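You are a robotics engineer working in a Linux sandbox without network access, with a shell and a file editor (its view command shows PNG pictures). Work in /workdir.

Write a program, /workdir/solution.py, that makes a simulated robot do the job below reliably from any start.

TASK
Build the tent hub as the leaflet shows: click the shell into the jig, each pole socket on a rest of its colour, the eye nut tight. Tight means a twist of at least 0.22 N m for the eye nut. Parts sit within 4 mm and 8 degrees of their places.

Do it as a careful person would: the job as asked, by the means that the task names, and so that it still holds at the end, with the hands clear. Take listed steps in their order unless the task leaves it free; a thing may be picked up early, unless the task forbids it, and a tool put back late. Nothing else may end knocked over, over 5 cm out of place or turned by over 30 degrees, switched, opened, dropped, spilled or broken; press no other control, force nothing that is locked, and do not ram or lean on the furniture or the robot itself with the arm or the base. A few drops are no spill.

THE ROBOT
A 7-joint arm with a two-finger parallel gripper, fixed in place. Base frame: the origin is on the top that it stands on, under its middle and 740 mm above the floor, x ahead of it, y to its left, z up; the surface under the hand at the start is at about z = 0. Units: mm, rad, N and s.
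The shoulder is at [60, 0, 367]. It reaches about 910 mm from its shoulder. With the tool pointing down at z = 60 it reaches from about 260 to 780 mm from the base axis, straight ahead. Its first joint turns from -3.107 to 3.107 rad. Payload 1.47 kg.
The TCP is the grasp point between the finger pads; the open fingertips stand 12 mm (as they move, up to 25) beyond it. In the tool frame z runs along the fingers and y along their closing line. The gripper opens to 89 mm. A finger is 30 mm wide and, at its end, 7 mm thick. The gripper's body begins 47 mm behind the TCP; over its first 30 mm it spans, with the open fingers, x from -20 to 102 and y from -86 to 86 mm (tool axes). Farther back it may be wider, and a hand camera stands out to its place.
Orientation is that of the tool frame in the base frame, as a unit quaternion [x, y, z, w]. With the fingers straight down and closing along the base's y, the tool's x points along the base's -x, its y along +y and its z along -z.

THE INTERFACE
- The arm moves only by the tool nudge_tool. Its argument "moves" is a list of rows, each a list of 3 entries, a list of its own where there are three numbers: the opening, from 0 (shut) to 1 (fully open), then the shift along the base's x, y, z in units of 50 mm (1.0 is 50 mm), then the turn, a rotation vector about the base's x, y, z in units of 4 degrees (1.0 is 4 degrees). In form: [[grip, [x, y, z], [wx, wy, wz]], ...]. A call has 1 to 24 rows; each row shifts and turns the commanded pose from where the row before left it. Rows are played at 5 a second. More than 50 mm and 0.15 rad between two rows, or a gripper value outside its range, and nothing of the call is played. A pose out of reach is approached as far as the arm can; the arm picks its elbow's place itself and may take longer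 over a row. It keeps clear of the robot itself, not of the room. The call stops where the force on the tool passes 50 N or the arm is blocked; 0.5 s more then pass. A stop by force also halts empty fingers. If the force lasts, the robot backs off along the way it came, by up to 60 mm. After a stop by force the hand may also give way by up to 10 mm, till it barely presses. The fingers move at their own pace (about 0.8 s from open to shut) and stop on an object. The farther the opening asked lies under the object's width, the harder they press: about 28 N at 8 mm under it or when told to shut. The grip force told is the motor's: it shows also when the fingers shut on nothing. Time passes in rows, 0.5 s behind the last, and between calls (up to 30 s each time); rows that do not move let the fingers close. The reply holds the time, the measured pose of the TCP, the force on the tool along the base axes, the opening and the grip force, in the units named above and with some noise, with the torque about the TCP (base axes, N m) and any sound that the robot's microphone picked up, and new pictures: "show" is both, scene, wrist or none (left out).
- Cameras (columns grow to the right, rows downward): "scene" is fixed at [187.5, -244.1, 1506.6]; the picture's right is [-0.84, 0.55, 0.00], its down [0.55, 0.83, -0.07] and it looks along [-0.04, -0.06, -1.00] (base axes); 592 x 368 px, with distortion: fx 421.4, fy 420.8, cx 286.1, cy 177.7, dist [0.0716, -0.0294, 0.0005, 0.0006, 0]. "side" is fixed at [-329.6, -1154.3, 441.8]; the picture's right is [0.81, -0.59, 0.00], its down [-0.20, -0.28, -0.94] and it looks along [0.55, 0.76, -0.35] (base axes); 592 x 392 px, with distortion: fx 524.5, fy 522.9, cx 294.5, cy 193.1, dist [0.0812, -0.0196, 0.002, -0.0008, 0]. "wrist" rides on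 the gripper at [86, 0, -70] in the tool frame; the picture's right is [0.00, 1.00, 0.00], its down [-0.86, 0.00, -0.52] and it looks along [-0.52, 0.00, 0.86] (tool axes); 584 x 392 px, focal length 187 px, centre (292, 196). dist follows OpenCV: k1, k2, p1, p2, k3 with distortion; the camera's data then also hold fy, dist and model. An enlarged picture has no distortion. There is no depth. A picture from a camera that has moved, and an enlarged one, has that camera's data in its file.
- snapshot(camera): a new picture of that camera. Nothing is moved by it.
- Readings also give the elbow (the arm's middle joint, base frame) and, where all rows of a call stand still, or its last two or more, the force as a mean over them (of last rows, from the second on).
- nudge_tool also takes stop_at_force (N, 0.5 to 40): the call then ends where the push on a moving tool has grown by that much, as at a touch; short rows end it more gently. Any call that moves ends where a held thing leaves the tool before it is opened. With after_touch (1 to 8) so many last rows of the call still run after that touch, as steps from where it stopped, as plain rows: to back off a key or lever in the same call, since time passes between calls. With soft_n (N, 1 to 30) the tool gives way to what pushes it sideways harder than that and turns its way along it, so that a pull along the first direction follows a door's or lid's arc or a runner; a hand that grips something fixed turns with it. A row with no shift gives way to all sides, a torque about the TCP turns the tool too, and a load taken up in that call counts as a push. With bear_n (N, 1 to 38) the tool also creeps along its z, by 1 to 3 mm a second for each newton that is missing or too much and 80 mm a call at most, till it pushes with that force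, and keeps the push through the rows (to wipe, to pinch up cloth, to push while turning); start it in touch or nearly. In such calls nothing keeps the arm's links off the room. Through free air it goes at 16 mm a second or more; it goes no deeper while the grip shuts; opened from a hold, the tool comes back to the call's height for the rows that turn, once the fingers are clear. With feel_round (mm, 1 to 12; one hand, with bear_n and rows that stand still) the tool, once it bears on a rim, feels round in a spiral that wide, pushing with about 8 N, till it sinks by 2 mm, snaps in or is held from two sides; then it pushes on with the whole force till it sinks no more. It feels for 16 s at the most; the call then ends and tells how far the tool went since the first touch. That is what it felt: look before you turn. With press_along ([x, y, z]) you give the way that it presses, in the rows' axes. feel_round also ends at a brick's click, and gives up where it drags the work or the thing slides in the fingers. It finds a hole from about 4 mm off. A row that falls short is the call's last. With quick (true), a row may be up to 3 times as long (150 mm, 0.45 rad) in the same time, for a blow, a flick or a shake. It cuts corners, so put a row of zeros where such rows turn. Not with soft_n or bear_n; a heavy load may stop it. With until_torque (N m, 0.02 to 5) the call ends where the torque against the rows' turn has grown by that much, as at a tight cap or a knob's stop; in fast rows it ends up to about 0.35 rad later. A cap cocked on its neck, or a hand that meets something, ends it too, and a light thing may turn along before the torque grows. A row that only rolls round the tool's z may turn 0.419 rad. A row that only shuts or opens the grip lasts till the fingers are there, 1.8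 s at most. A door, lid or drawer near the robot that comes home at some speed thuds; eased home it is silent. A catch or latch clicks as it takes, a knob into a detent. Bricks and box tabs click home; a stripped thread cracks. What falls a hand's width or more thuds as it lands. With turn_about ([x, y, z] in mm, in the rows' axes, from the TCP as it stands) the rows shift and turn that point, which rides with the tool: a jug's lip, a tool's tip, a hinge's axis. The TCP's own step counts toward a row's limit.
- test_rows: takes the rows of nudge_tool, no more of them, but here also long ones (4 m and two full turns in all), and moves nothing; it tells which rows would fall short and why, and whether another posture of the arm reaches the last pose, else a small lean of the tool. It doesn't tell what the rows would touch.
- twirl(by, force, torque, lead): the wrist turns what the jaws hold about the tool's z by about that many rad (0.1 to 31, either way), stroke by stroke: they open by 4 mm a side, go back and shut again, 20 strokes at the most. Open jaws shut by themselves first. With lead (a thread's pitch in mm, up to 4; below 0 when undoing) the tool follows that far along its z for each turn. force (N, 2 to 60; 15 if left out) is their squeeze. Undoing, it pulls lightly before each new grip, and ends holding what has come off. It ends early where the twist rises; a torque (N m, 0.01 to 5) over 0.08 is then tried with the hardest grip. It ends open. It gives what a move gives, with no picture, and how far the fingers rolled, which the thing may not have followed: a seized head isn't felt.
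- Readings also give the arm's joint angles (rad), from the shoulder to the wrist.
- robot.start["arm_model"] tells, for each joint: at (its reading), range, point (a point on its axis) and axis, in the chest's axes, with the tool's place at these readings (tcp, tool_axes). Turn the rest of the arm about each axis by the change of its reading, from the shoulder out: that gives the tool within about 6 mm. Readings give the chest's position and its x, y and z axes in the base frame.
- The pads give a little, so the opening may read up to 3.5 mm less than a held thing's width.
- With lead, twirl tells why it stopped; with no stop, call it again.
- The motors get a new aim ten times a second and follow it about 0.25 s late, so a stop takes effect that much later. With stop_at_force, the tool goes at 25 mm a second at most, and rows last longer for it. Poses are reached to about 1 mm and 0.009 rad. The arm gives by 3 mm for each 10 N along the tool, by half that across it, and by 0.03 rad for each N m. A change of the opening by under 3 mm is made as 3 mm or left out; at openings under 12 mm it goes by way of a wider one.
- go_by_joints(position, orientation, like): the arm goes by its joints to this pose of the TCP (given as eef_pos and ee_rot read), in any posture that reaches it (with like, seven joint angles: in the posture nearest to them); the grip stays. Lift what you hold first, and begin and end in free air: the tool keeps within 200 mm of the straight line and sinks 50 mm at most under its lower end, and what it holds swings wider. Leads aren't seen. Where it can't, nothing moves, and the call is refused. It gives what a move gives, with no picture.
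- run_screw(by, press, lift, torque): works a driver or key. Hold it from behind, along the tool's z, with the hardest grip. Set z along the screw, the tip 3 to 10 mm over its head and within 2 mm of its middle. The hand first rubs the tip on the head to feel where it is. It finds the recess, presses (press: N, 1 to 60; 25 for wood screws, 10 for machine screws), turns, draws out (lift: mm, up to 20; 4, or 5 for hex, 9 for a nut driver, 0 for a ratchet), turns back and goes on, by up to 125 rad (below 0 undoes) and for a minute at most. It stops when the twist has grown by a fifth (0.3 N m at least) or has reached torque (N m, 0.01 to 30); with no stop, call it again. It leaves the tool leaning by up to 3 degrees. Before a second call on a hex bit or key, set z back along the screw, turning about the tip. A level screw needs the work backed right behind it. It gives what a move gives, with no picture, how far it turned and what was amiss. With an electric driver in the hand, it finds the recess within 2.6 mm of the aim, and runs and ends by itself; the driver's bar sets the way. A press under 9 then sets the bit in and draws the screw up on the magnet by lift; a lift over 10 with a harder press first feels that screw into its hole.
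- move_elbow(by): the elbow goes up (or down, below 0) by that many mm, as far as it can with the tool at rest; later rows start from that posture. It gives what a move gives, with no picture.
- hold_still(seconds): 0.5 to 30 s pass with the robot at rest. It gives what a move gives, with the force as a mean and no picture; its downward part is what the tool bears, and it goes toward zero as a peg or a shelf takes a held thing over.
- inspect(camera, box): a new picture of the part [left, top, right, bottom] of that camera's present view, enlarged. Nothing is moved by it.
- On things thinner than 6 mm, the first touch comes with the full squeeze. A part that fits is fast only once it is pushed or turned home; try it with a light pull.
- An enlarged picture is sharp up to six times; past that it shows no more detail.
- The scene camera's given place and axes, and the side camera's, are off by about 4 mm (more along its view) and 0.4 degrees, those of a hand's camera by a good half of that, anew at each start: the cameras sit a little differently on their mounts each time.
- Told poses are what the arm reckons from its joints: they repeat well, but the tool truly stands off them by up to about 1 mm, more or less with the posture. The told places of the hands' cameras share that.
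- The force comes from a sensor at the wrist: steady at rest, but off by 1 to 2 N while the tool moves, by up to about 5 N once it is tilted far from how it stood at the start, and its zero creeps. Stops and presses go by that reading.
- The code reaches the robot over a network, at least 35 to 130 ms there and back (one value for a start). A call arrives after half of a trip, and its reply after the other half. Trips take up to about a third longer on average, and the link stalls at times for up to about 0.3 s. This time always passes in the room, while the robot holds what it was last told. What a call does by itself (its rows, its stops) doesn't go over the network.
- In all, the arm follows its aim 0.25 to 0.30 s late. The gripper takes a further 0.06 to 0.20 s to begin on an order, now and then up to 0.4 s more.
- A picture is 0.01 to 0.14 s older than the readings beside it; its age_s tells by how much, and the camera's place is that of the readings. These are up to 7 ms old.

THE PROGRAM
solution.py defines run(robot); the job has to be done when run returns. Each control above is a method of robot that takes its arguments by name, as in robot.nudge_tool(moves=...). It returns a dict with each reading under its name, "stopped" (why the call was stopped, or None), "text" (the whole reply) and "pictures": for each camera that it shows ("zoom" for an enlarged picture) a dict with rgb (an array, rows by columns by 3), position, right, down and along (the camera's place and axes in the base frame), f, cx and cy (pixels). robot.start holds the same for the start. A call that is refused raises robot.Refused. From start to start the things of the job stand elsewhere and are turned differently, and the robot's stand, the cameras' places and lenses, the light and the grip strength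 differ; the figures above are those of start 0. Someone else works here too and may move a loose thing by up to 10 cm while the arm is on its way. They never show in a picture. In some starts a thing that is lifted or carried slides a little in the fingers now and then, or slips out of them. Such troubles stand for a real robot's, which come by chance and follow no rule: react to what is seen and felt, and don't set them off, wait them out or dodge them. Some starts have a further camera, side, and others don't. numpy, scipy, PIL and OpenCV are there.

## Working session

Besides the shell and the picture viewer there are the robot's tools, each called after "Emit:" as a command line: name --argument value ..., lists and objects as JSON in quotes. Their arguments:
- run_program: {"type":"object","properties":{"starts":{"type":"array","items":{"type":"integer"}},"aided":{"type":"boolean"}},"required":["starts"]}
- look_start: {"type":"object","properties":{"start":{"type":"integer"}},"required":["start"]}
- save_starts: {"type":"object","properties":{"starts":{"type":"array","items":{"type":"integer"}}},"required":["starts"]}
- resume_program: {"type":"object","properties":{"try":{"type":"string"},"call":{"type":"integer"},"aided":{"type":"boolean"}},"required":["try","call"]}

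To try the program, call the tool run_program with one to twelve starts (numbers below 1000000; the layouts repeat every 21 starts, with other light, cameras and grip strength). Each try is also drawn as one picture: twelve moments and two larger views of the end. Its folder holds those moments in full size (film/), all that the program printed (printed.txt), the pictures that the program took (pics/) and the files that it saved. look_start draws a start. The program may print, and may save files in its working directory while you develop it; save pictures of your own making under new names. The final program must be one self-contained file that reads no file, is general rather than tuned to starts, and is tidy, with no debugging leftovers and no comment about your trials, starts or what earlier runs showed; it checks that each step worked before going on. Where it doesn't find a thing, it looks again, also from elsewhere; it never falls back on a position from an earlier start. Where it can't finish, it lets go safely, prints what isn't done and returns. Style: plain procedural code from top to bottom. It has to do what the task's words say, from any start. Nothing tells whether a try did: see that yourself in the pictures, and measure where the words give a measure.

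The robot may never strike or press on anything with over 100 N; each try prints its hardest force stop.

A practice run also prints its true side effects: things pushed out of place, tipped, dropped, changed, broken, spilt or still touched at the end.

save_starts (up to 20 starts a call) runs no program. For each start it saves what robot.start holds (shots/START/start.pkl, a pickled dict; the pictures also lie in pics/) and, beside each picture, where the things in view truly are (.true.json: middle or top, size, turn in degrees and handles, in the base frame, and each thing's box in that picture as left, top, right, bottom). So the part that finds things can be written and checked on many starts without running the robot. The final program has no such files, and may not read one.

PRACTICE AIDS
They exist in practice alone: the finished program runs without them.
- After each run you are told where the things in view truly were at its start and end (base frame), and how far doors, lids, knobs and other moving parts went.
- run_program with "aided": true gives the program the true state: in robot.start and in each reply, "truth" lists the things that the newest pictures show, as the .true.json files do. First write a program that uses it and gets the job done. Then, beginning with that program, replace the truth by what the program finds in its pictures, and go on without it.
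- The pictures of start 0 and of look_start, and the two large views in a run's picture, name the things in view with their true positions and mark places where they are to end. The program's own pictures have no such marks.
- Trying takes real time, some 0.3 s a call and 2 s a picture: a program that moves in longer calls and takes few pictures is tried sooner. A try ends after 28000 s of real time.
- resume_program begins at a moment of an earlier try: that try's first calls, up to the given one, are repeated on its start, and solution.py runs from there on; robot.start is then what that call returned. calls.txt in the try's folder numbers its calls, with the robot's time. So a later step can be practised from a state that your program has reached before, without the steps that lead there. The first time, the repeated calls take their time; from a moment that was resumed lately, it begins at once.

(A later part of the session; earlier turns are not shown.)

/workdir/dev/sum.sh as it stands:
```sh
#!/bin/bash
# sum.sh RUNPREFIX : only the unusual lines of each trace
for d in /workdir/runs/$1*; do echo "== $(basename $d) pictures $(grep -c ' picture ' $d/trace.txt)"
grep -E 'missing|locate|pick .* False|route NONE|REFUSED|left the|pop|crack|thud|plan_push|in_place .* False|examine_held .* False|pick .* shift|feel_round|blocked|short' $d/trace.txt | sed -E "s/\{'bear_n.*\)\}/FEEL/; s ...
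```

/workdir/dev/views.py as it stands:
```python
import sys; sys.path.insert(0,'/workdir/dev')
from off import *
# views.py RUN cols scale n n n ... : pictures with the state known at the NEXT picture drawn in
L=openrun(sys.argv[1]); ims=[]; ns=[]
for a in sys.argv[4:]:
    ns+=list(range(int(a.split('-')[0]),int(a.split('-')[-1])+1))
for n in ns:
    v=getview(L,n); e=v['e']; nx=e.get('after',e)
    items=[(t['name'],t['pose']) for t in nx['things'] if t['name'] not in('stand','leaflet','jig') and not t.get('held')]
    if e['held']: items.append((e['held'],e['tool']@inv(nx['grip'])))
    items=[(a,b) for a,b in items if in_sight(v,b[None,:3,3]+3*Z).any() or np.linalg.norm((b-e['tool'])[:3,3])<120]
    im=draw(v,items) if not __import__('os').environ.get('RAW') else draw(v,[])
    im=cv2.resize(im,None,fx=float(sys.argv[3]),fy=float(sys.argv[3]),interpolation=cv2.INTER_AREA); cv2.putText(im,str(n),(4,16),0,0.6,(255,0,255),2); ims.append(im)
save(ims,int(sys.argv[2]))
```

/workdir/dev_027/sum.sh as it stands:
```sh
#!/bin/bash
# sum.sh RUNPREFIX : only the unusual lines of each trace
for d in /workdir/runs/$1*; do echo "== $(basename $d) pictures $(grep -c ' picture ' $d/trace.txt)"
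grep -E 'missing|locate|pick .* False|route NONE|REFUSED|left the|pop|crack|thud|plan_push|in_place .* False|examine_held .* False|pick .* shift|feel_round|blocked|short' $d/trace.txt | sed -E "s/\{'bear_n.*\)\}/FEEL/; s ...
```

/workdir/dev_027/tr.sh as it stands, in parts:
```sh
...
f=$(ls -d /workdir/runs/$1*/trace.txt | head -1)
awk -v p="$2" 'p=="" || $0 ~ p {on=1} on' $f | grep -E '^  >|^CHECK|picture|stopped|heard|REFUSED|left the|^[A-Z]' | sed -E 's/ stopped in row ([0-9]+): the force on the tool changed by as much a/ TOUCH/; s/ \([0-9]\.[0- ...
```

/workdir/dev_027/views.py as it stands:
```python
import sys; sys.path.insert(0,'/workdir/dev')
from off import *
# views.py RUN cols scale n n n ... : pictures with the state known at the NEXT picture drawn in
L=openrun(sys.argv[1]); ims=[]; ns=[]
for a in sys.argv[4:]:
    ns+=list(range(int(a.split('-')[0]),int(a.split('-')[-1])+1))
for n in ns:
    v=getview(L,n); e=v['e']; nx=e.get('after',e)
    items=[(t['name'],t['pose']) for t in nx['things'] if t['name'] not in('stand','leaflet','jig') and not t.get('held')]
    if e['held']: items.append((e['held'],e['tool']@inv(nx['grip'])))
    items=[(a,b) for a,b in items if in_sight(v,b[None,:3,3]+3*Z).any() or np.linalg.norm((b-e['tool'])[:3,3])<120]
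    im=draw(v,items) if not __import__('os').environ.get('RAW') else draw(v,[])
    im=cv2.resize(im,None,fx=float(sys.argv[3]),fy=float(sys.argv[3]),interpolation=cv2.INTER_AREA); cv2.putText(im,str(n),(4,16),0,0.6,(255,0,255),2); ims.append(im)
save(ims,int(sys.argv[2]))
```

Emit:
run_program --starts '[23,25,28,30,34,35]'

```text
start 23: the program ran to its end; ended at 705 s after 389 calls; force stops 0; side effects: none; picture: runs/031_start23/film.png
truly, at the start (base frame, mm): buffer ring middle [603.0, -438.0, 9.0], turned 49.0 degrees; blue pole socket middle [302.0, 289.0, 9.0], turned -5.0 degrees; blue pole socket middle [410.0, 120.0, 9.0], turned -23.0 degrees; blue pole socket middle [198.0, -21.0, 9.0], turned -20.0 degrees; blue pole socket middle [363.0, 212.0, 9.0], turned -109.0 degrees; red pole socket middle [294.0, -196.0, 9.0], turned -57.0 degrees; red pole socket middle [64.0, 253.0, 9.0], turned -108.0 degrees; hub cover middle [798.0, -301.0, 9.0], turned 48.0 degrees; thick washer middle [449.0, -253.0, 4.0], turned -180.0 degrees; hub shell middle [638.0, -182.0, 33.0], turned -37.0 degrees; eye nut middle [544.0, -310.0, 9.0], turned -150.0 degrees; leaflet middle [680.0, 135.0, 133.0], turned -53.0 degrees; socket rest middle [247.0, 156.0, 9.0], turned -45.0 degrees
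truly, at the end (base frame, mm): buffer ring middle [453.0, -42.0, 26.0], turned 77.0 degrees; blue pole socket middle [500.0, -92.0, 26.0], turned -44.0 degrees; blue pole socket middle [519.0, -26.0, 26.0], turned 16.0 degrees; blue pole socket middle [471.0, 23.0, 26.0], turned 76.0 degrees; blue pole socket middle [404.0, 8.0, 26.0], turned 137.0 degrees; red pole socket middle [434.0, -109.0, 26.0], turned -104.0 degrees; red pole socket middle [385.0, -59.0, 26.0], turned -164.0 degrees; hub cover middle [453.0, -43.0, 45.0], turned 55.0 degrees; thick washer middle [453.0, -43.0, 58.0], turned -153.0 degrees; hub shell middle [453.0, -42.0, 38.0], turned -48.0 degrees; eye nut middle [453.0, -42.0, 88.0], turned -64.0 degrees; leaflet middle [680.0, 135.0, 133.0], turned -53.0 degrees; socket rest middle [247.0, 156.0, 9.0], turned -45.0 degrees
Stopped: the shell has come loose from the jig. Not done: eye nut.

start 25: the program ran to its end; ended at 386 s after 205 calls; force stops 0; side effects: none; picture: runs/031_start25/film.png
truly, at the start (base frame, mm): buffer ring middle [456.0, 136.0, 9.0], turned 1.0 degrees; blue pole socket middle [572.0, -583.0, 9.0], turned 152.0 degrees; blue pole socket middle [484.0, -422.0, 9.0], turned -111.0 degrees; blue pole socket middle [666.0, -199.0, 9.0], turned 70.0 degrees; blue pole socket middle [733.0, -250.0, 9.0], turned -130.0 degrees; red pole socket middle [580.0, -491.0, 9.0], turned -23.0 degrees; red pole socket middle [571.0, -327.0, 9.0], turned -117.0 degrees; hub cover middle [225.0, -102.0, 9.0], turned 21.0 degrees; thick washer middle [557.0, -59.0, 4.0], turned -97.0 degrees; hub shell middle [397.0, 24.0, 33.0], turned -128.0 degrees; eye nut middle [351.0, -154.0, 9.0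], turned 122.0 degrees; leaflet middle [204.0, -413.0, 133.0], turned 133.0 degrees
truly, at the end (base frame, mm): buffer ring middle [466.0, -241.0, 26.0], turned -121.0 degrees; blue pole socket middle [572.0, -583.0, 9.0], turned 152.0 degrees; blue pole socket middle [484.0, -422.0, 9.0], turned -111.0 degrees; blue pole socket middle [666.0, -199.0, 9.0], turned 70.0 degrees; blue pole socket middle [733.0, -250.0, 9.0], turned -130.0 degrees; red pole socket middle [533.0, -223.0, 26.0], turned 15.0 degrees; red pole socket middle [571.0, -327.0, 9.0], turned -117.0 degrees; hub cover middle [225.0, -102.0, 9.0], turned 21.0 degrees; thick washer middle [557.0, -59.0, 4.0], turned -97.0 degrees; hub shell middle [467.0, -241.0, 38.0], turned -165.0 degrees; eye nut middle [351.0, -154.0, 9.0], turned 122.0 degrees; socket rest middle [672.0, -439.0, 9.0], turned 135.0 degrees; leaflet middle [204.0, -413.0, 133.0], turned 133.0 degrees
Stopped: the red socket could not be fitted. Not done: sockets, cover, washer, eye nut.

start 28: the program ran to its end; ended at 1058 s after 573 calls; force stops 0; side effects: none; picture: runs/031_start28/film.png
truly, at the start (base frame, mm): buffer ring middle [231.0, -599.0, 9.0], turned -99.0 degrees; blue pole socket middle [199.0, 229.0, 9.0], turned 37.0 degrees; blue pole socket middle [357.0, 1.0, 9.0], turned -118.0 degrees; blue pole socket middle [373.0, -113.0, 9.0], turned 136.0 degrees; blue pole socket middle [45.0, -228.0, 9.0], turned -68.0 degrees; red pole socket middle [231.0, 95.0, 17.0], turned 0.0 degrees; red pole socket middle [256.0, 17.0, 17.0], turned 86.0 degrees; hub cover middle [168.0, -731.0, 9.0], turned 117.0 degrees; thick washer middle [371.0, -571.0, 4.0], turned -5.0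 degrees; hub shell middle [288.0, -439.0, 33.0], turned -176.0 degrees; eye nut middle [106.0, -577.0, 9.0], turned -72.0 degrees
truly, at the end (base frame, mm): buffer ring middle [240.0, -250.0, 26.0], turned -85.0 degrees; blue pole socket middle [299.0, -285.0, 26.0], turned -30.0 degrees; blue pole socket middle [241.0, -320.0, 26.0], turned -90.0 degrees; blue pole socket middle [301.0, -216.0, 26.0], turned 30.0 degrees; blue pole socket middle [240.0, -182.0, 26.0], turned 90.0 degrees; red pole socket middle [180.0, -285.0, 26.0], turned -150.0 degrees; red pole socket middle [179.0, -216.0, 26.0], turned 150.0 degrees; hub cover middle [240.0, -250.0, 45.0], turned 148.0 degrees; thick washer middle [240.0, -251.0, 58.0], turned -5.0 degrees; hub shell middle [240.0, -250.0, 38.0], turned -150.0 degrees; eye nut middle [240.0, -250.0, 88.0], turned 73.0 degrees; leaflet middle [538.0, -201.0, 133.0], turned -91.0 degrees; socket rest middle [235.0, 35.0, 9.0], turned -90.0 degrees
The tent hub is built and the eye nut is tight.

start 30: the program ran to its end; ended at 562 s after 311 calls; force stops 0; side effects: none; picture: runs/031_start30/film.png
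truly, at the start (base frame, mm): buffer ring middle [804.0, -174.0, 9.0], turned 3.0 degrees; blue pole socket middle [314.0, -102.0, 9.0], turned 178.0 degrees; blue pole socket middle [423.0, -23.0, 9.0], turned -123.0 degrees; blue pole socket middle [301.0, 96.0, 17.0], turned 45.0 degrees; blue pole socket middle [502.0, 105.0, 9.0], turned 38.0 degrees; red pole socket middle [403.0, 272.0, 9.0], turned -134.0 degrees; red pole socket middle [402.0, 140.0, 9.0], turned -15.0 degrees; hub cover middle [724.0, -312.0, 9.0], turned 144.0 degrees; thick washer middle [456.0, -280.0, 4.0], turned 48.0 degrees; hub shell middle [559.0, -441.0, 33.0], turned 85.0 degrees; eye nut middle [726.0, -86.0, 9.0], turned 26.0 degrees; socket rest middle [318.0, 85.0, 9.0], turned -45.0 degrees
truly, at the end (base frame, mm): buffer ring middle [524.0, -113.0, 26.0], turned 3.0 degrees; blue pole socket middle [474.0, -64.0, 26.0], turned 135.0 degrees; blue pole socket middle [423.0, -23.0, 9.0], turned -123.0 degrees; blue pole socket middle [572.0, -162.0, 26.0], turned -45.0 degrees; blue pole socket middle [590.0, -95.0, 26.0], turned 15.0 degrees; red pole socket middle [457.0, -131.0, 26.0], turned -165.0 degrees; red pole socket middle [506.0, -180.0, 26.0], turned -105.0 degrees; hub cover middle [724.0, -312.0, 9.0], turned 144.0 degrees; thick washer middle [456.0, -280.0, 4.0], turned 48.0 degrees; hub shell middle [523.0, -113.0, 38.0], turned 135.0 degrees; eye nut middle [726.0, -86.0, 9.0], turned 26.0 degrees; socket rest middle [318.0, 85.0, 9.0], turned -45.0 degrees; leaflet middle [762.0, 101.0, 133.0], turned -44.0 degrees
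Stopped: the blue socket could not be fitted. Not done: sockets, cover, washer, eye nut.

start 34: the program ran to its end; ended at 800 s after 425 calls; force stops 0; side effects: none; picture: runs/031_start34/film.png
truly, at the start (base frame, mm): buffer ring middle [780.0, 203.0, 9.0], turned 167.0 degrees; blue pole socket middle [-21.0, 344.0, 9.0], turned 34.0 degrees; blue pole socket middle [108.0, 421.0, 9.0], turned -10.0 degrees; blue pole socket middle [403.0, 92.0, 9.0], turned 139.0 degrees; blue pole socket middle [220.0, 250.0, 17.0], turned -174.0 degrees; red pole socket middle [258.0, 305.0, 17.0], turned 7.0 degrees; red pole socket middle [429.0, 127.0, 9.0], turned -3.0 degrees; hub cover middle [741.0, 311.0, 9.0], turned -46.0 degrees; thick washer middle [603.0, 395.0, 4.0], turned 39.0 degrees; hub shell middle [662.0, 148.0, 33.0], turned 60.0 degrees; eye nut middle [578.0, 375.0, 10.0], turned -149.0 degrees; socket rest middle [172.0, 294.0, 9.0], turned -4.0 degrees; leaflet middle [487.0, 567.0, 133.0], turned 10.0 degrees
truly, at the end (base frame, mm): buffer ring middle [450.0, 290.0, 26.0], turned -179.0 degrees; blue pole socket middle [519.0, 290.0, 26.0], turned 0.0 degrees; blue pole socket middle [416.0, 349.0, 26.0], turned 120.0 degrees; blue pole socket middle [381.0, 290.0, 26.0], turned -180.0 degrees; blue pole socket middle [486.0, 350.0, 26.0], turned 60.0 degrees; red pole socket middle [416.0, 232.0, 26.0], turned -120.0 degrees; red pole socket middle [484.0, 229.0, 26.0], turned -60.0 degrees; hub cover middle [451.0, 290.0, 45.0], turned -31.0 degrees; thick washer middle [450.0, 290.0, 58.0], turned 39.0 degrees; hub shell middle [450.0, 290.0, 38.0], turned 60.0 degrees; eye nut middle [450.0,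 290.0, 88.0], turned 163.0 degrees; leaflet middle [487.0, 567.0, 133.0], turned 10.0 degrees; socket rest middle [172.0, 294.0, 9.0], turned -4.0 degrees
The tent hub is built and the eye nut is tight.

start 35: the program ran to its end; ended at 679 s after 413 calls; force stops 0; side effects: none; picture: runs/031_start35/film.png
truly, at the start (base frame, mm): buffer ring middle [724.0, -282.0, 9.0], turned -167.0 degrees; blue pole socket middle [103.0, 261.0, 13.0], turned -56.0 degrees; blue pole socket middle [367.0, 130.0, 9.0], turned 60.0 degrees; blue pole socket middle [325.0, 231.0, 9.0], turned 106.0 degrees; blue pole socket middle [289.0, 357.0, 9.0], turned 118.0 degrees; red pole socket middle [246.0, -51.0, 9.0], turned 55.0 degrees; red pole socket middle [213.0, 72.0, 17.0], turned 40.0 degrees; hub cover middle [565.0, -374.0, 9.0], turned -142.0 degrees; thick washer middle [630.0, -234.0, 4.0], turned -97.0 degrees; hub shell middle [366.0, -267.0, 33.0], turned -106.0 degrees; eye nut middle [853.0, -186.0, 9.0], turned -155.0 degrees; leaflet middle [681.0, 60.0, 133.0], turned -38.0 degrees; socket rest middle [178.0, 121.0, 9.0], turned -50.0 degrees
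truly, at the end (base frame, mm): buffer ring middle [453.0, -42.0, 26.0], turned -152.0 degrees; blue pole socket middle [470.0, 26.0, 26.0], turned 75.0 degrees; blue pole socket middle [501.0, -91.0, 26.0], turned -45.0 degrees; blue pole socket middle [519.0, -24.0, 26.0], turned 15.0 degrees; blue pole socket middle [405.0, 7.0, 26.0], turned 135.0 degrees; red pole socket middle [434.0, -108.0, 26.0], turned -105.0 degrees; red pole socket middle [385.0, -60.0, 26.0], turned -165.0 degrees; hub cover middle [453.0, -42.0, 45.0], turned -113.0 degrees; thick washer middle [453.0, -42.0, 58.0], turned -82.0 degrees; hub shell middle [453.0, -42.0, 38.0], turned -45.0 degrees; eye nut middle [853.0, -186.0, 9.0], turned -155.0 degrees; leaflet middle [681.0, 60.0, 133.0], turned -38.0 degrees
Stopped: the eye nut could not be fitted. Not done: eye nut.
```

```bash
cd /workdir; N=16 W=130 dev/sum.sh 031 | grep -v "plan_pick"
```

```text
== 031_start23 pictures 62
  > route NONE
  > survey missing [] (25.1s)
61 nudge 4  t114 [ 602.7 -437.8   67.8] F [0.1, 0.2, 0.0] T -0.01 w 31.5 0.0  stopped in row 4: DROP
  > locate buffer ring mark 0.04 [ 601.4 -438.7    0.3] tilt 0.8 yaw 0.0
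325 nudge 1  t563 [451.7 -41.  111.2] F [-0.2, 0.5, 0.0] T 0.01 w 52.1 0.0   mean force: [0.58, 0.54, 0.21] | heard: pop
== 031_start25 pictures 62
  > survey missing [] (23.8s)
  > plan_push red socket ('[ 613.  -267.3   27.8] tilt 0.0 yaw 55.2', array([ 574., -324.,   28.]))
  > locate red socket mark 0.06 [ 571.8 -327.4    9. ] tilt 89.6 yaw -117.2
  > plan_push red socket ('[ 613.8 -268.    27.6] tilt 0.0 yaw 54.8', array([ 574., -324.,   28.]))
  > locate red socket mark 0.06 [ 572.  -327.4    9.2] tilt 89.3 yaw -117.2
  > plan_push red socket ('[ 614.  -268.    27.6] tilt 0.0 yaw 54.8', array([ 574., -324.,   28.]))
  > locate red socket mark 0.07 [ 571.8 -327.4    9.1] tilt 89.4 yaw -117.2
  > plan_push red socket ('[ 613.7 -267.9   27.6] tilt 0.0 yaw 54.8', array([ 574., -324.,   28.]))
== 031_start28 pictures 91
5 go_by_joints REFUSED it found no way there; nothing moved
  > survey missing [] (30.1s)
67 go_by   t126 [ 266.9 -493.9  104.1] F [1.9, -0.5, 0.4] T -0.03 w 31.7 0.1 [-1.17  0.55 -0.01  1.99  0.01  0.58 -0.4 ] DROP
  > locate buffer ring mark -0.02 [ 262.6 -522.6    0.8] tilt 2.6 yaw 0.0
106 nudge 2  t188 [259.2  18.3 124.3] F [0.3, -0.4, -0.6] T 0.0 w 0.0 22.3  stopped in row 2: DROP
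  > locate red socket mark 0.04 [256.5  16.7  16.8] tilt 89.7 yaw 89.6
  > pick red socket seat False
152 nudge 4  t262 [261.1  19.2  65. ] F [0.6, 0.0, -0.4] T 0.0 w 0.0 22.6  stopped in row 3: DROP
  > locate red socket mark 0.05 [255.2  16.9  16.4] tilt 89.9 yaw 89.4
  > pick red socket seat False
200 nudge 4  t343 [259.7  20.   64.9] F [0.6, -0.2, -0.6] T 0.0 w 0.0 22.7  stopped in row 3: DROP
  > locate red socket mark 0.04 [255.5  16.9  17.1] tilt 89.8 yaw 89.6
  > plan_push red socket None
  > locate red socket mark 0.07 [ 236.8 -529.1    9.3] tilt 89.2 yaw -159.6
== 031_start30 pictures 86
  > survey missing [] (31.4s)
  > plan_push blue socket ('[470.5  32.7  27.7] tilt 0.0 yaw 48.4', array([425., -19.,  28.]))
  > locate blue socket mark 0.01 [422.  -21.9   9.2] tilt 89.4 yaw -123.5
  > plan_push blue socket ('[470.2  32.6  27.6] tilt 0.0 yaw 48.5', array([425., -19.,  28.]))
  > locate blue socket mark 0.02 [421.8 -21.9   9.1] tilt 89.4 yaw -123.5
  > plan_push blue socket ('[470.   32.6  27.6] tilt 0.0 yaw 48.5', array([424., -19.,  28.]))
  > locate blue socket mark 0.04 [421.9 -22.    9.3] tilt 89.2 yaw -123.5
  > plan_push blue socket ('[470.   32.5  27.6] tilt 0.0 yaw 48.5', array([424., -19.,  28.]))
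== 031_start34 pictures 64
  > survey missing [] (25.3s)
  > pick eye nut shift True
260 go_by   t434 [622.6 166.2  70.5] F [1.4, 0.2, 0.6] T -0.02 w 0.9 2.2 [ 0.49  0.91 -0.12  2.21  0.21 -0.83  0.18] DROP
  > locate eye nut mark 0.03 [652.8 101.8  15.2] tilt 77.5 yaw 144.2 (11.4s)
  > pick eye nut stand False
== 031_start35 pictures 88
  > survey missing [] (45.5s)
119 go_by_joints REFUSED it found no way there; nothing moved
122 go_by_joints REFUSED it found no way there; nothing moved
123 go_by_joints REFUSED it found no way there; nothing moved
  > plan_push eye nut ('[ 829.9 -188.6   52.8] tilt 36.0 yaw -66.5', array([ 791., -211.,   53.]))
  > plan_push eye nut ('[ 830.6 -185.4   52.5] tilt 36.0 yaw -70.6', array([ 790., -205.,   52.]))
  > plan_push eye nut ('[ 839.7 -180.8   41.4] tilt 36.0 yaw -70.7', array([ 786., -206.,   41.]))
  > plan_push eye nut ('[ 830.8 -185.4   52.4] tilt 36.0 yaw -70.5', array([ 790., -205.,   52.]))
  > plan_push eye nut ('[ 839.6 -180.9   41.5] tilt 36.0 yaw -70.6', array([ 786., -206.,   42.]))
  > plan_push eye nut ('[ 830.5 -185.5   52.4] tilt 36.0 yaw -70.4', array([ 790., -205.,   52.]))
```

```bash
cd /workdir; f() { sed -E "s/ stopped in row ([0-9]+): the force on the tool changed by as much a/ TOUCH/; s/mean force: \[[^]]*\]//; s/\{'(stop_at_force|until_torque)': //; s/nudge //; s/ \([0-9]\.[0-9]s\)//" | cut -c1-${1:-130}; }; grep -B4 -A3 "heard: pop" runs/031_start23/trace.txt | f; echo ...; tail -24 runs/031_start23/trace.txt | f | awk 'NR<4 || NR>12'; echo; grep -m1 -A14 "plan_push" runs/031_start25/trace.txt | f 170;  echo; grep -m1 -A24 "plan_push" runs/031_start35/trace.txt | f 170
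```

```text
321 12 0.1} t552 [451.3 -42.7 112.5] F [-1.3, 0.6, 0.1] T 0.03 w 8.0 27.3   
322 12 0.1} t555 [451.5 -41.7 112.2] F [-2.6, 3.0, 0.7] T 0.02 w 8.0 28.0   
323 12 0.1} t558 [452.2 -41.2 112.1] F [1.8, 3.0, -0.1] T 0.04 w 8.0 28.1   
324 12 0.1} t561 [453.1 -41.6 111.8] F [2.8, 0.0, 0.6] T 0.01 w 8.0 27.5   
325 1  t563 [451.7 -41.  111.2] F [-0.2, 0.5, 0.0] T 0.01 w 52.1 0.0    | heard: pop
326 24  t568 [452.4 -43.2 112.4] F [-0.2, 0.6, -0.2] T 0.01 w 52.1 0.0   
327 1  t569 [452.5 -43.4 112.4] F [0.0, 0.3, 0.0] T 0.01 w 52.1 0.1   
328 1  t570 [452.3 -43.2 112.2] F [-0.7, 1.3, -0.1] T 0.05 w 8.0 28.2   
...
367 1  t675 [452.4 -43.2 109.3] F [-0.2, 0.3, -0.2] T 0.02 w 51.7 0.2   
368 1  t677 [452. -43. 109.] F [-1.5, 1.7, -0.4] T 0.03 w 8.0 27.6   
369 12 0.1} t681 [451.5 -42.5 108.7] F [-0.7, 0.4, -0.3] T 0.02 w 8.0 27.7   
379 1  t693 [452.1 -41.6 108.6] F [-0.3, 0.0, 3.0] T 0.27 w 8.0 28.1   
380 1  t694 [452.1 -41.6 108.6] F [0.8, -0.2, -0.2] T 0.38 w 8.0 27.6   
  > tighten end [453.  -43.7  62.8]
381 1  t694 [452.1 -41.6 108.6] F [-1.9, 0.2, 5.5] T 0.22 w 8.0 28.0   
382 1  t695 [452.1 -41.6 108.6] F [-3.1, 0.2, 8.4] T 0.15 w 8.0 27.9   
383 1  t696 [452.1 -41.6 108.5] F [-2.8, -0.1, 12.3] T 0.26 w 8.0 27.7   
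384 1  t697 [452.1 -41.6 108.5] F [-4.1, 0.1, 15.3] T 0.24 w 8.0 28.5   
385 1  t698 [452.1 -41.7 108.6] F [-4.9, 1.2, 19.9] T 0.14 w 8.0 27.7   heard: snap
386 11  t701 [452.  -41.6 108.6] F [3.2, 0.4, -2.0] T 0.11 w 8.0 27.9   
387 1  t702 [452.6 -41.6 111. ] F [0.0, 0.2, -0.4] T 0.02 w 51.7 0.0   
388 5  t704 [452.5 -41.3 168.6] F [-0.3, 0.4, -0.6] T 0.02 w 51.7 0.1   
389 2  t705 [452.1 -41.4 220.5] F [-0.3, 0.1, -0.4] T 0.02 w 51.7 0.0   

  > plan_push red socket ('[ 613.  -267.3   27.8] tilt 0.0 yaw 55.2', array([ 574., -324.,   28.]))
94 go_by   t171 [ 612.5 -265.9   86. ] F [-0.2, 0.0, 0.4] T 0.01 w 25.8 0.0 [-0.46  0.81  0.01  1.59 -0.02  0.75 -1.4 ]  
95 1  t172 [ 612.5 -266.    85.8] F [-0.1, -0.1, 0.2] T 0.01 w 0.0 22.9   
96 picture 25 wrist zoom 2.6
  > refit red socket q 0.60 [ 571.4 -327.5    8.9] tilt 90.0 yaw -118.1 moved [-0.1 -0.5 -0. ]
97 go_by   t174 [ 565.4 -321.9  219.8] F [-0.5, 0.3, 0.2] T -0.01 w 0.0 22.9 [-0.57  0.51  0.    1.67 -0.    0.92 -1.74]  
98 1  t176 [ 565.1 -322.1  220.2] F [-0.1, 0.0, 0.0] T 0.01 w 88.7 0.2   
99 picture 26 wrist zoom 2.0
100 go_by   t179 [ 565.3 -321.7  220.2] F [-0.2, -0.1, 0.1] T 0.02 w 88.7 0.1 [-0.55  0.51 -0.02  1.67  0.    0.93  0.  ]  
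101 1  t180 [ 565.2 -321.7  220. ] F [-0.2, 0.0, 0.2] T 0.02 w 88.7 0.1   
102 picture 27 wrist zoom 2.0
103 go_by   t183 [ 564.9 -321.6  220.1] F [-0.2, 0.0, 0.0] T 0.0 w 88.7 0.0 [-0.55  0.51 -0.01  1.67  0.    0.93  1.74]  
104 1  t184 [ 565.1 -321.9  220.1] F [-0.1, -0.1, 0.1] T 0.0 w 88.7 0.1   
105 picture 28 wrist zoom 2.0
  > locate red socket mark 0.06 [ 571.8 -327.4    9. ] tilt 89.6 yaw -117.2

  > plan_push eye nut ('[ 829.9 -188.6   52.8] tilt 36.0 yaw -66.5', array([ 791., -211.,   53.]))
269 go_by   t426 [ 829.9 -188.   111.6] F [-1.6, 0.7, -1.0] T -0.02 w 37.6 0.1 [-0.24  1.11  0.    1.22  0.03  0.18  0.79]  
270 1  t427 [ 829.6 -187.7  111.1] F [-1.8, 1.0, -1.2] T -0.03 w 0.0 23.0   
271 picture 72 wrist zoom 3.2
  > refit eye nut q 0.61 [ 863.  -210.    15.1] tilt 75.8 yaw 115.1 moved [-0.8  1.8  0. ]
  > plan_push eye nut ('[ 830.6 -185.4   52.5] tilt 36.0 yaw -70.6', array([ 790., -205.,   52.]))
272 go_by   t429 [ 830.4 -184.8  109.9] F [-2.0, 0.8, -1.2] T -0.02 w 0.0 22.5 [-0.22  1.12 -0.01  1.23  0.06  0.17  0.85]  
273 1  t430 [ 830.5 -184.3  110.7] F [-1.5, 1.0, -0.9] T -0.05 w 0.0 22.7   
274 20 4} t434 [ 830.5 -184.1   52.7] F [-1.9, 0.9, -1.0] T -0.03 w 0.0 22.4   
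275 12 8} t438 [ 790.1 -203.4   52.9] F [-1.6, 0.8, -1.1] T -0.03 w 0.0 22.8   
276 1  t438 [ 792.  -202.8   54.9] F [-1.6, 0.2, -0.8] T 0.02 w 0.0 22.5   
277 5  t440 [ 792.2 -202.4  113.7] F [-1.7, 1.0, -1.1] T -0.04 w 0.0 22.8   
  > plan_pick eye nut stand cost inf False op None
  > plan_pick eye nut shift cost inf False op None
CHECKPOINT handle eye nut call 277
  > plan_push eye nut ('[ 839.7 -180.8   41.4] tilt 36.0 yaw -70.7', array([ 786., -206.,   41.]))
278 go_by   t442 [ 839.2 -179.7   99.4] F [-1.5, 0.8, -1.2] T -0.01 w 0.0 22.7 [-0.18  1.17 -0.06  1.15  0.08  0.19  0.88]  
279 1  t443 [ 839.2 -179.6   99.5] F [-1.4, 0.7, -0.9] T -0.01 w 0.0 22.7   
280 picture 73 wrist zoom 2.7
  > refit eye nut q 0.61 [ 863.3 -210.    15. ] tilt 76.0 yaw 115.2 moved [28.3 13.1 -0.1]
  > plan_push eye nut ('[ 830.8 -185.4   52.4] tilt 36.0 yaw -70.5', array([ 790., -205.,   52.]))
281 go_by   t445 [ 830.5 -184.   110.9] F [-1.8, 0.8, -0.7] T -0.01 w 0.0 23.0 [-0.21  1.12 -0.03  1.23  0.08  0.17  0.84]  
282 1  t446 [ 830.6 -184.   110.8] F [-1.5, 0.7, -0.8] T -0.01 w 0.0 22.8   
283 20 4} t451 [ 830.8 -184.    52.7] F [-1.4, 0.8, -0.6] T -0.02 w 0.0 22.7   
284 12 8} t454 [ 789.9 -203.7   52.7] F [-1.4, 1.0, -0.8] T -0.03 w 0.0 23.0   
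```

```bash
cd /workdir; f() { sed -E "s/ stopped in row ([0-9]+): the force on the tool changed by as much a/ TOUCH/; s/mean force: \[[^]]*\]//; s/\{'(stop_at_force|until_torque)': //; s/nudge //; s/ \([0-9]\.[0-9]s\)//" | cut -c1-${1:-130}; }; awk '/CHECKPOINT handle red socket/{n++} n>=1 && n<=6' runs/031_start28/trace.txt | grep -vE "go_by.*\]  $|refit (blue|socket rest)|^[0-9]+ nudge [0-9]+  .* w (2[4-9]|3|8)" | f 140 | head -64; python3 dev/views.py 031_start28 3 1 28-30
```

```text
CHECKPOINT handle red socket call 96
  > plan_pick red socket seat cost 6.0 [259.4  20.6  38.7] tilt 10.0 yaw -93.9 op 29.8
99 picture 27 wrist zoom 2.0
  > refit red socket q 0.51 [255.9  13.2  20.9] tilt 89.6 yaw 86.3 moved [ 0.7 -2.6  3.9]
  > refit red socket q 0.53 [231.   94.7  16.9] tilt 89.9 yaw 0.4 moved [ 0.2  1.2 -0. ]
  > plan_pick red socket seat cost 4.3 [260.1  18.   42.6] tilt 10.0 yaw -93.8 op 29.8
101 4 6} t180 [260.   18.7  63. ] F [0.5, 0.0, -0.6] T 0.01 w 29.9 0.0   
102 7 5} t182 [260.2  18.5  45. ] F [-0.3, -0.3, 1.6] T -0.02 w 29.9 0.0  TOUCH 
104 1  t184 [260.1  18.3  45.7] F [0.6, -0.1, -0.2] T 0.0 w 13.5 28.2   
105 4  t186 [260.1  18.6  80.7] F [0.4, 0.3, -1.1] T 0.01 w 13.5 27.7   
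  > pick red socket seat True
106 2  t188 [259.2  18.3 124.3] F [0.3, -0.4, -0.6] T 0.0 w 0.0 22.3  stopped in row 2: the held thing left the tool; the commande 
109 picture 28 wrist zoom 2.2
112 picture 29 wrist zoom 2.3
115 picture 30 wrist zoom 2.3
  > locate red socket mark 0.04 [256.5  16.7  16.8] tilt 89.7 yaw 89.6
  > plan_pick red socket seat cost 6.3 [238.3  94.8  39.1] tilt 21.0 yaw 0.4 op 29.8
  > plan_pick red socket seat cost 6.1 [260.3  21.7  38.5] tilt 10.0 yaw -90.4 op 29.8
CHECKPOINT handle red socket call 115
  > plan_pick red socket seat cost 6.1 [260.3  21.7  38.5] tilt 10.0 yaw -90.4 op 29.8
118 picture 31 wrist zoom 2.0
  > refit red socket q 0.43 [256.8  16.4  16.8] tilt 89.7 yaw 89.2 moved [ 0.4 -0.3  0. ]
  > plan_pick red socket seat cost 4.6 [260.7  21.4  38.5] tilt 10.0 yaw -90.8 op 29.8
120 4 6} t216 [260.8  22.3  57.9] F [0.1, 0.1, -0.3] T 0.01 w 29.6 0.0   
121 7 5} t218 [261.2  21.8  44.8] F [-0.4, -0.3, 1.1] T 0.0 w 29.6 0.0  TOUCH 
  > pick red socket seat False
  > plan_pick red socket seat cost 6.3 [238.3  94.8  39.1] tilt 21.0 yaw 0.4 op 29.8
  > plan_pick red socket seat cost 4.6 [260.7  21.4  38.5] tilt 10.0 yaw -90.8 op 29.8
CHECKPOINT handle red socket call 124
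  > plan_pick red socket seat cost 4.6 [260.7  21.4  38.5] tilt 10.0 yaw -90.8 op 29.8
127 picture 32 wrist zoom 2.0
  > refit red socket q 0.44 [256.5  16.1  16.8] tilt 89.7 yaw 89.2 moved [-0.4 -0.3  0. ]
  > plan_pick red socket seat cost 4.6 [260.4  21.   38.5] tilt 10.0 yaw -90.7 op 29.8
129 4 6} t230 [260.   21.9  58.5] F [0.3, -0.2, -0.5] T 0.0 w 29.6 0.0   
130 7 5} t231 [260.4  20.9  44.8] F [-0.4, -0.2, 1.5] T 0.0 w 29.6 0.1  TOUCH 
  > pick red socket seat False
  > plan_pick red socket seat cost 6.3 [238.3  94.8  39.1] tilt 21.0 yaw 0.4 op 29.8
  > plan_pick red socket seat cost 4.6 [260.4  21.   38.5] tilt 10.0 yaw -90.7 op 29.8
CHECKPOINT handle red socket call 133
  > plan_pick red socket seat cost 4.6 [260.4  21.   38.5] tilt 10.0 yaw -90.7 op 29.8
136 picture 33 wrist zoom 2.0
  > refit red socket q 0.51 [257.3  14.4  20.8] tilt 89.8 yaw 89.5 moved [ 0.8 -1.7  4. ]
  > plan_pick red socket seat cost 4.2 [261.2  19.3  42.5] tilt 10.0 yaw -90.5 op 29.8
138 4 6} t242 [260.9  19.7  62.9] F [0.0, -0.7, -0.3] T -0.01 w 29.6 0.1   
139 7 5} t245 [261.7  19.7  44.8] F [0.6, -0.4, 1.1] T 0.01 w 29.9 0.1  TOUCH 
141 1  t247 [261.1  19.9  46.3] F [1.1, -0.1, 1.5] T 0.01 w 12.7 27.6   
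  > pick red socket seat False
  > plan_pick red socket seat cost 6.3 [238.3  94.8  39.1] tilt 21.0 yaw 0.4 op 29.8
  > plan_pick red socket seat cost 4.2 [261.2  19.3  42.5] tilt 10.0 yaw -90.5 op 29.8
CHECKPOINT handle red socket call 143
  > plan_pick red socket seat cost 4.2 [261.2  19.3  42.5] tilt 10.0 yaw -90.5 op 29.8
146 picture 34 wrist zoom 2.0
  > refit red socket q 0.50 [257.3  14.2  20.8] tilt 89.8 yaw 89.2 moved [-0.  -0.1  0. ]
  > plan_pick red socket seat cost 4.2 [261.2  19.2  42.5] tilt 10.0 yaw -90.8 op 29.8
148 4 6} t257 [260.6  20.   62.7] F [-0.1, -0.1, -0.5] T 0.0 w 29.6 0.0   
149 7 5} t259 [261.3  19.4  45. ] F [0.4, -0.4, 1.0] T 0.0 w 29.6 0.4  TOUCH 
151 1  t262 [261.1  19.4  45.7] F [0.4, -0.5, -0.5] T -0.01 w 13.5 27.5   
152 4  t262 [261.1  19.2  65. ] F [0.6, 0.0, -0.4] T 0.0 w 0.0 22.6  stopped in row 3: the held thing left the tool; the commande 
  > pick red socket seat True
155 picture 35 wrist zoom 2.2
158 picture 36 wrist zoom 2.3
161 picture 37 wrist zoom 2.2
  > locate red socket mark 0.05 [255.2  16.9  16.4] tilt 89.9 yaw 89.4
  > plan_pick red socket seat cost 6.3 [238.3  94.8  39.1] tilt 21.0 yaw 0.4 op 29.8
```

```bash
cd /workdir; ls dev; wc -l dev/p*.py
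```

```text
base0.py
build.sh
e1.py
e2.py
e3.py
e4.py
fix_start0.npy
hooks.py
meas.py
mont.py
off.py
p1_geom.py
p2_shapes.py
p3_vision.py
p4_plan.py
p5_move.py
p6_find.py
p7_task.py
p8_run.py
sub.py
sum.sh
t_cp.py
t_held.py
t_loc.py
t_plan.py
t_route.py
tr.py
tr.sh
truth.py
util.py
views.py
x1.py
x10.py
x11.py
x2.py
x3.py
x4.py
x5.py
x6.py
x7.py
x8.py
x9.py
  157 dev/p1_geom.py
   97 dev/p2_shapes.py
  221 dev/p3_vision.py
  355 dev/p4_plan.py
   99 dev/p5_move.py
  291 dev/p6_find.py
  355 dev/p7_task.py
   28 dev/p8_run.py
 1603 total
```

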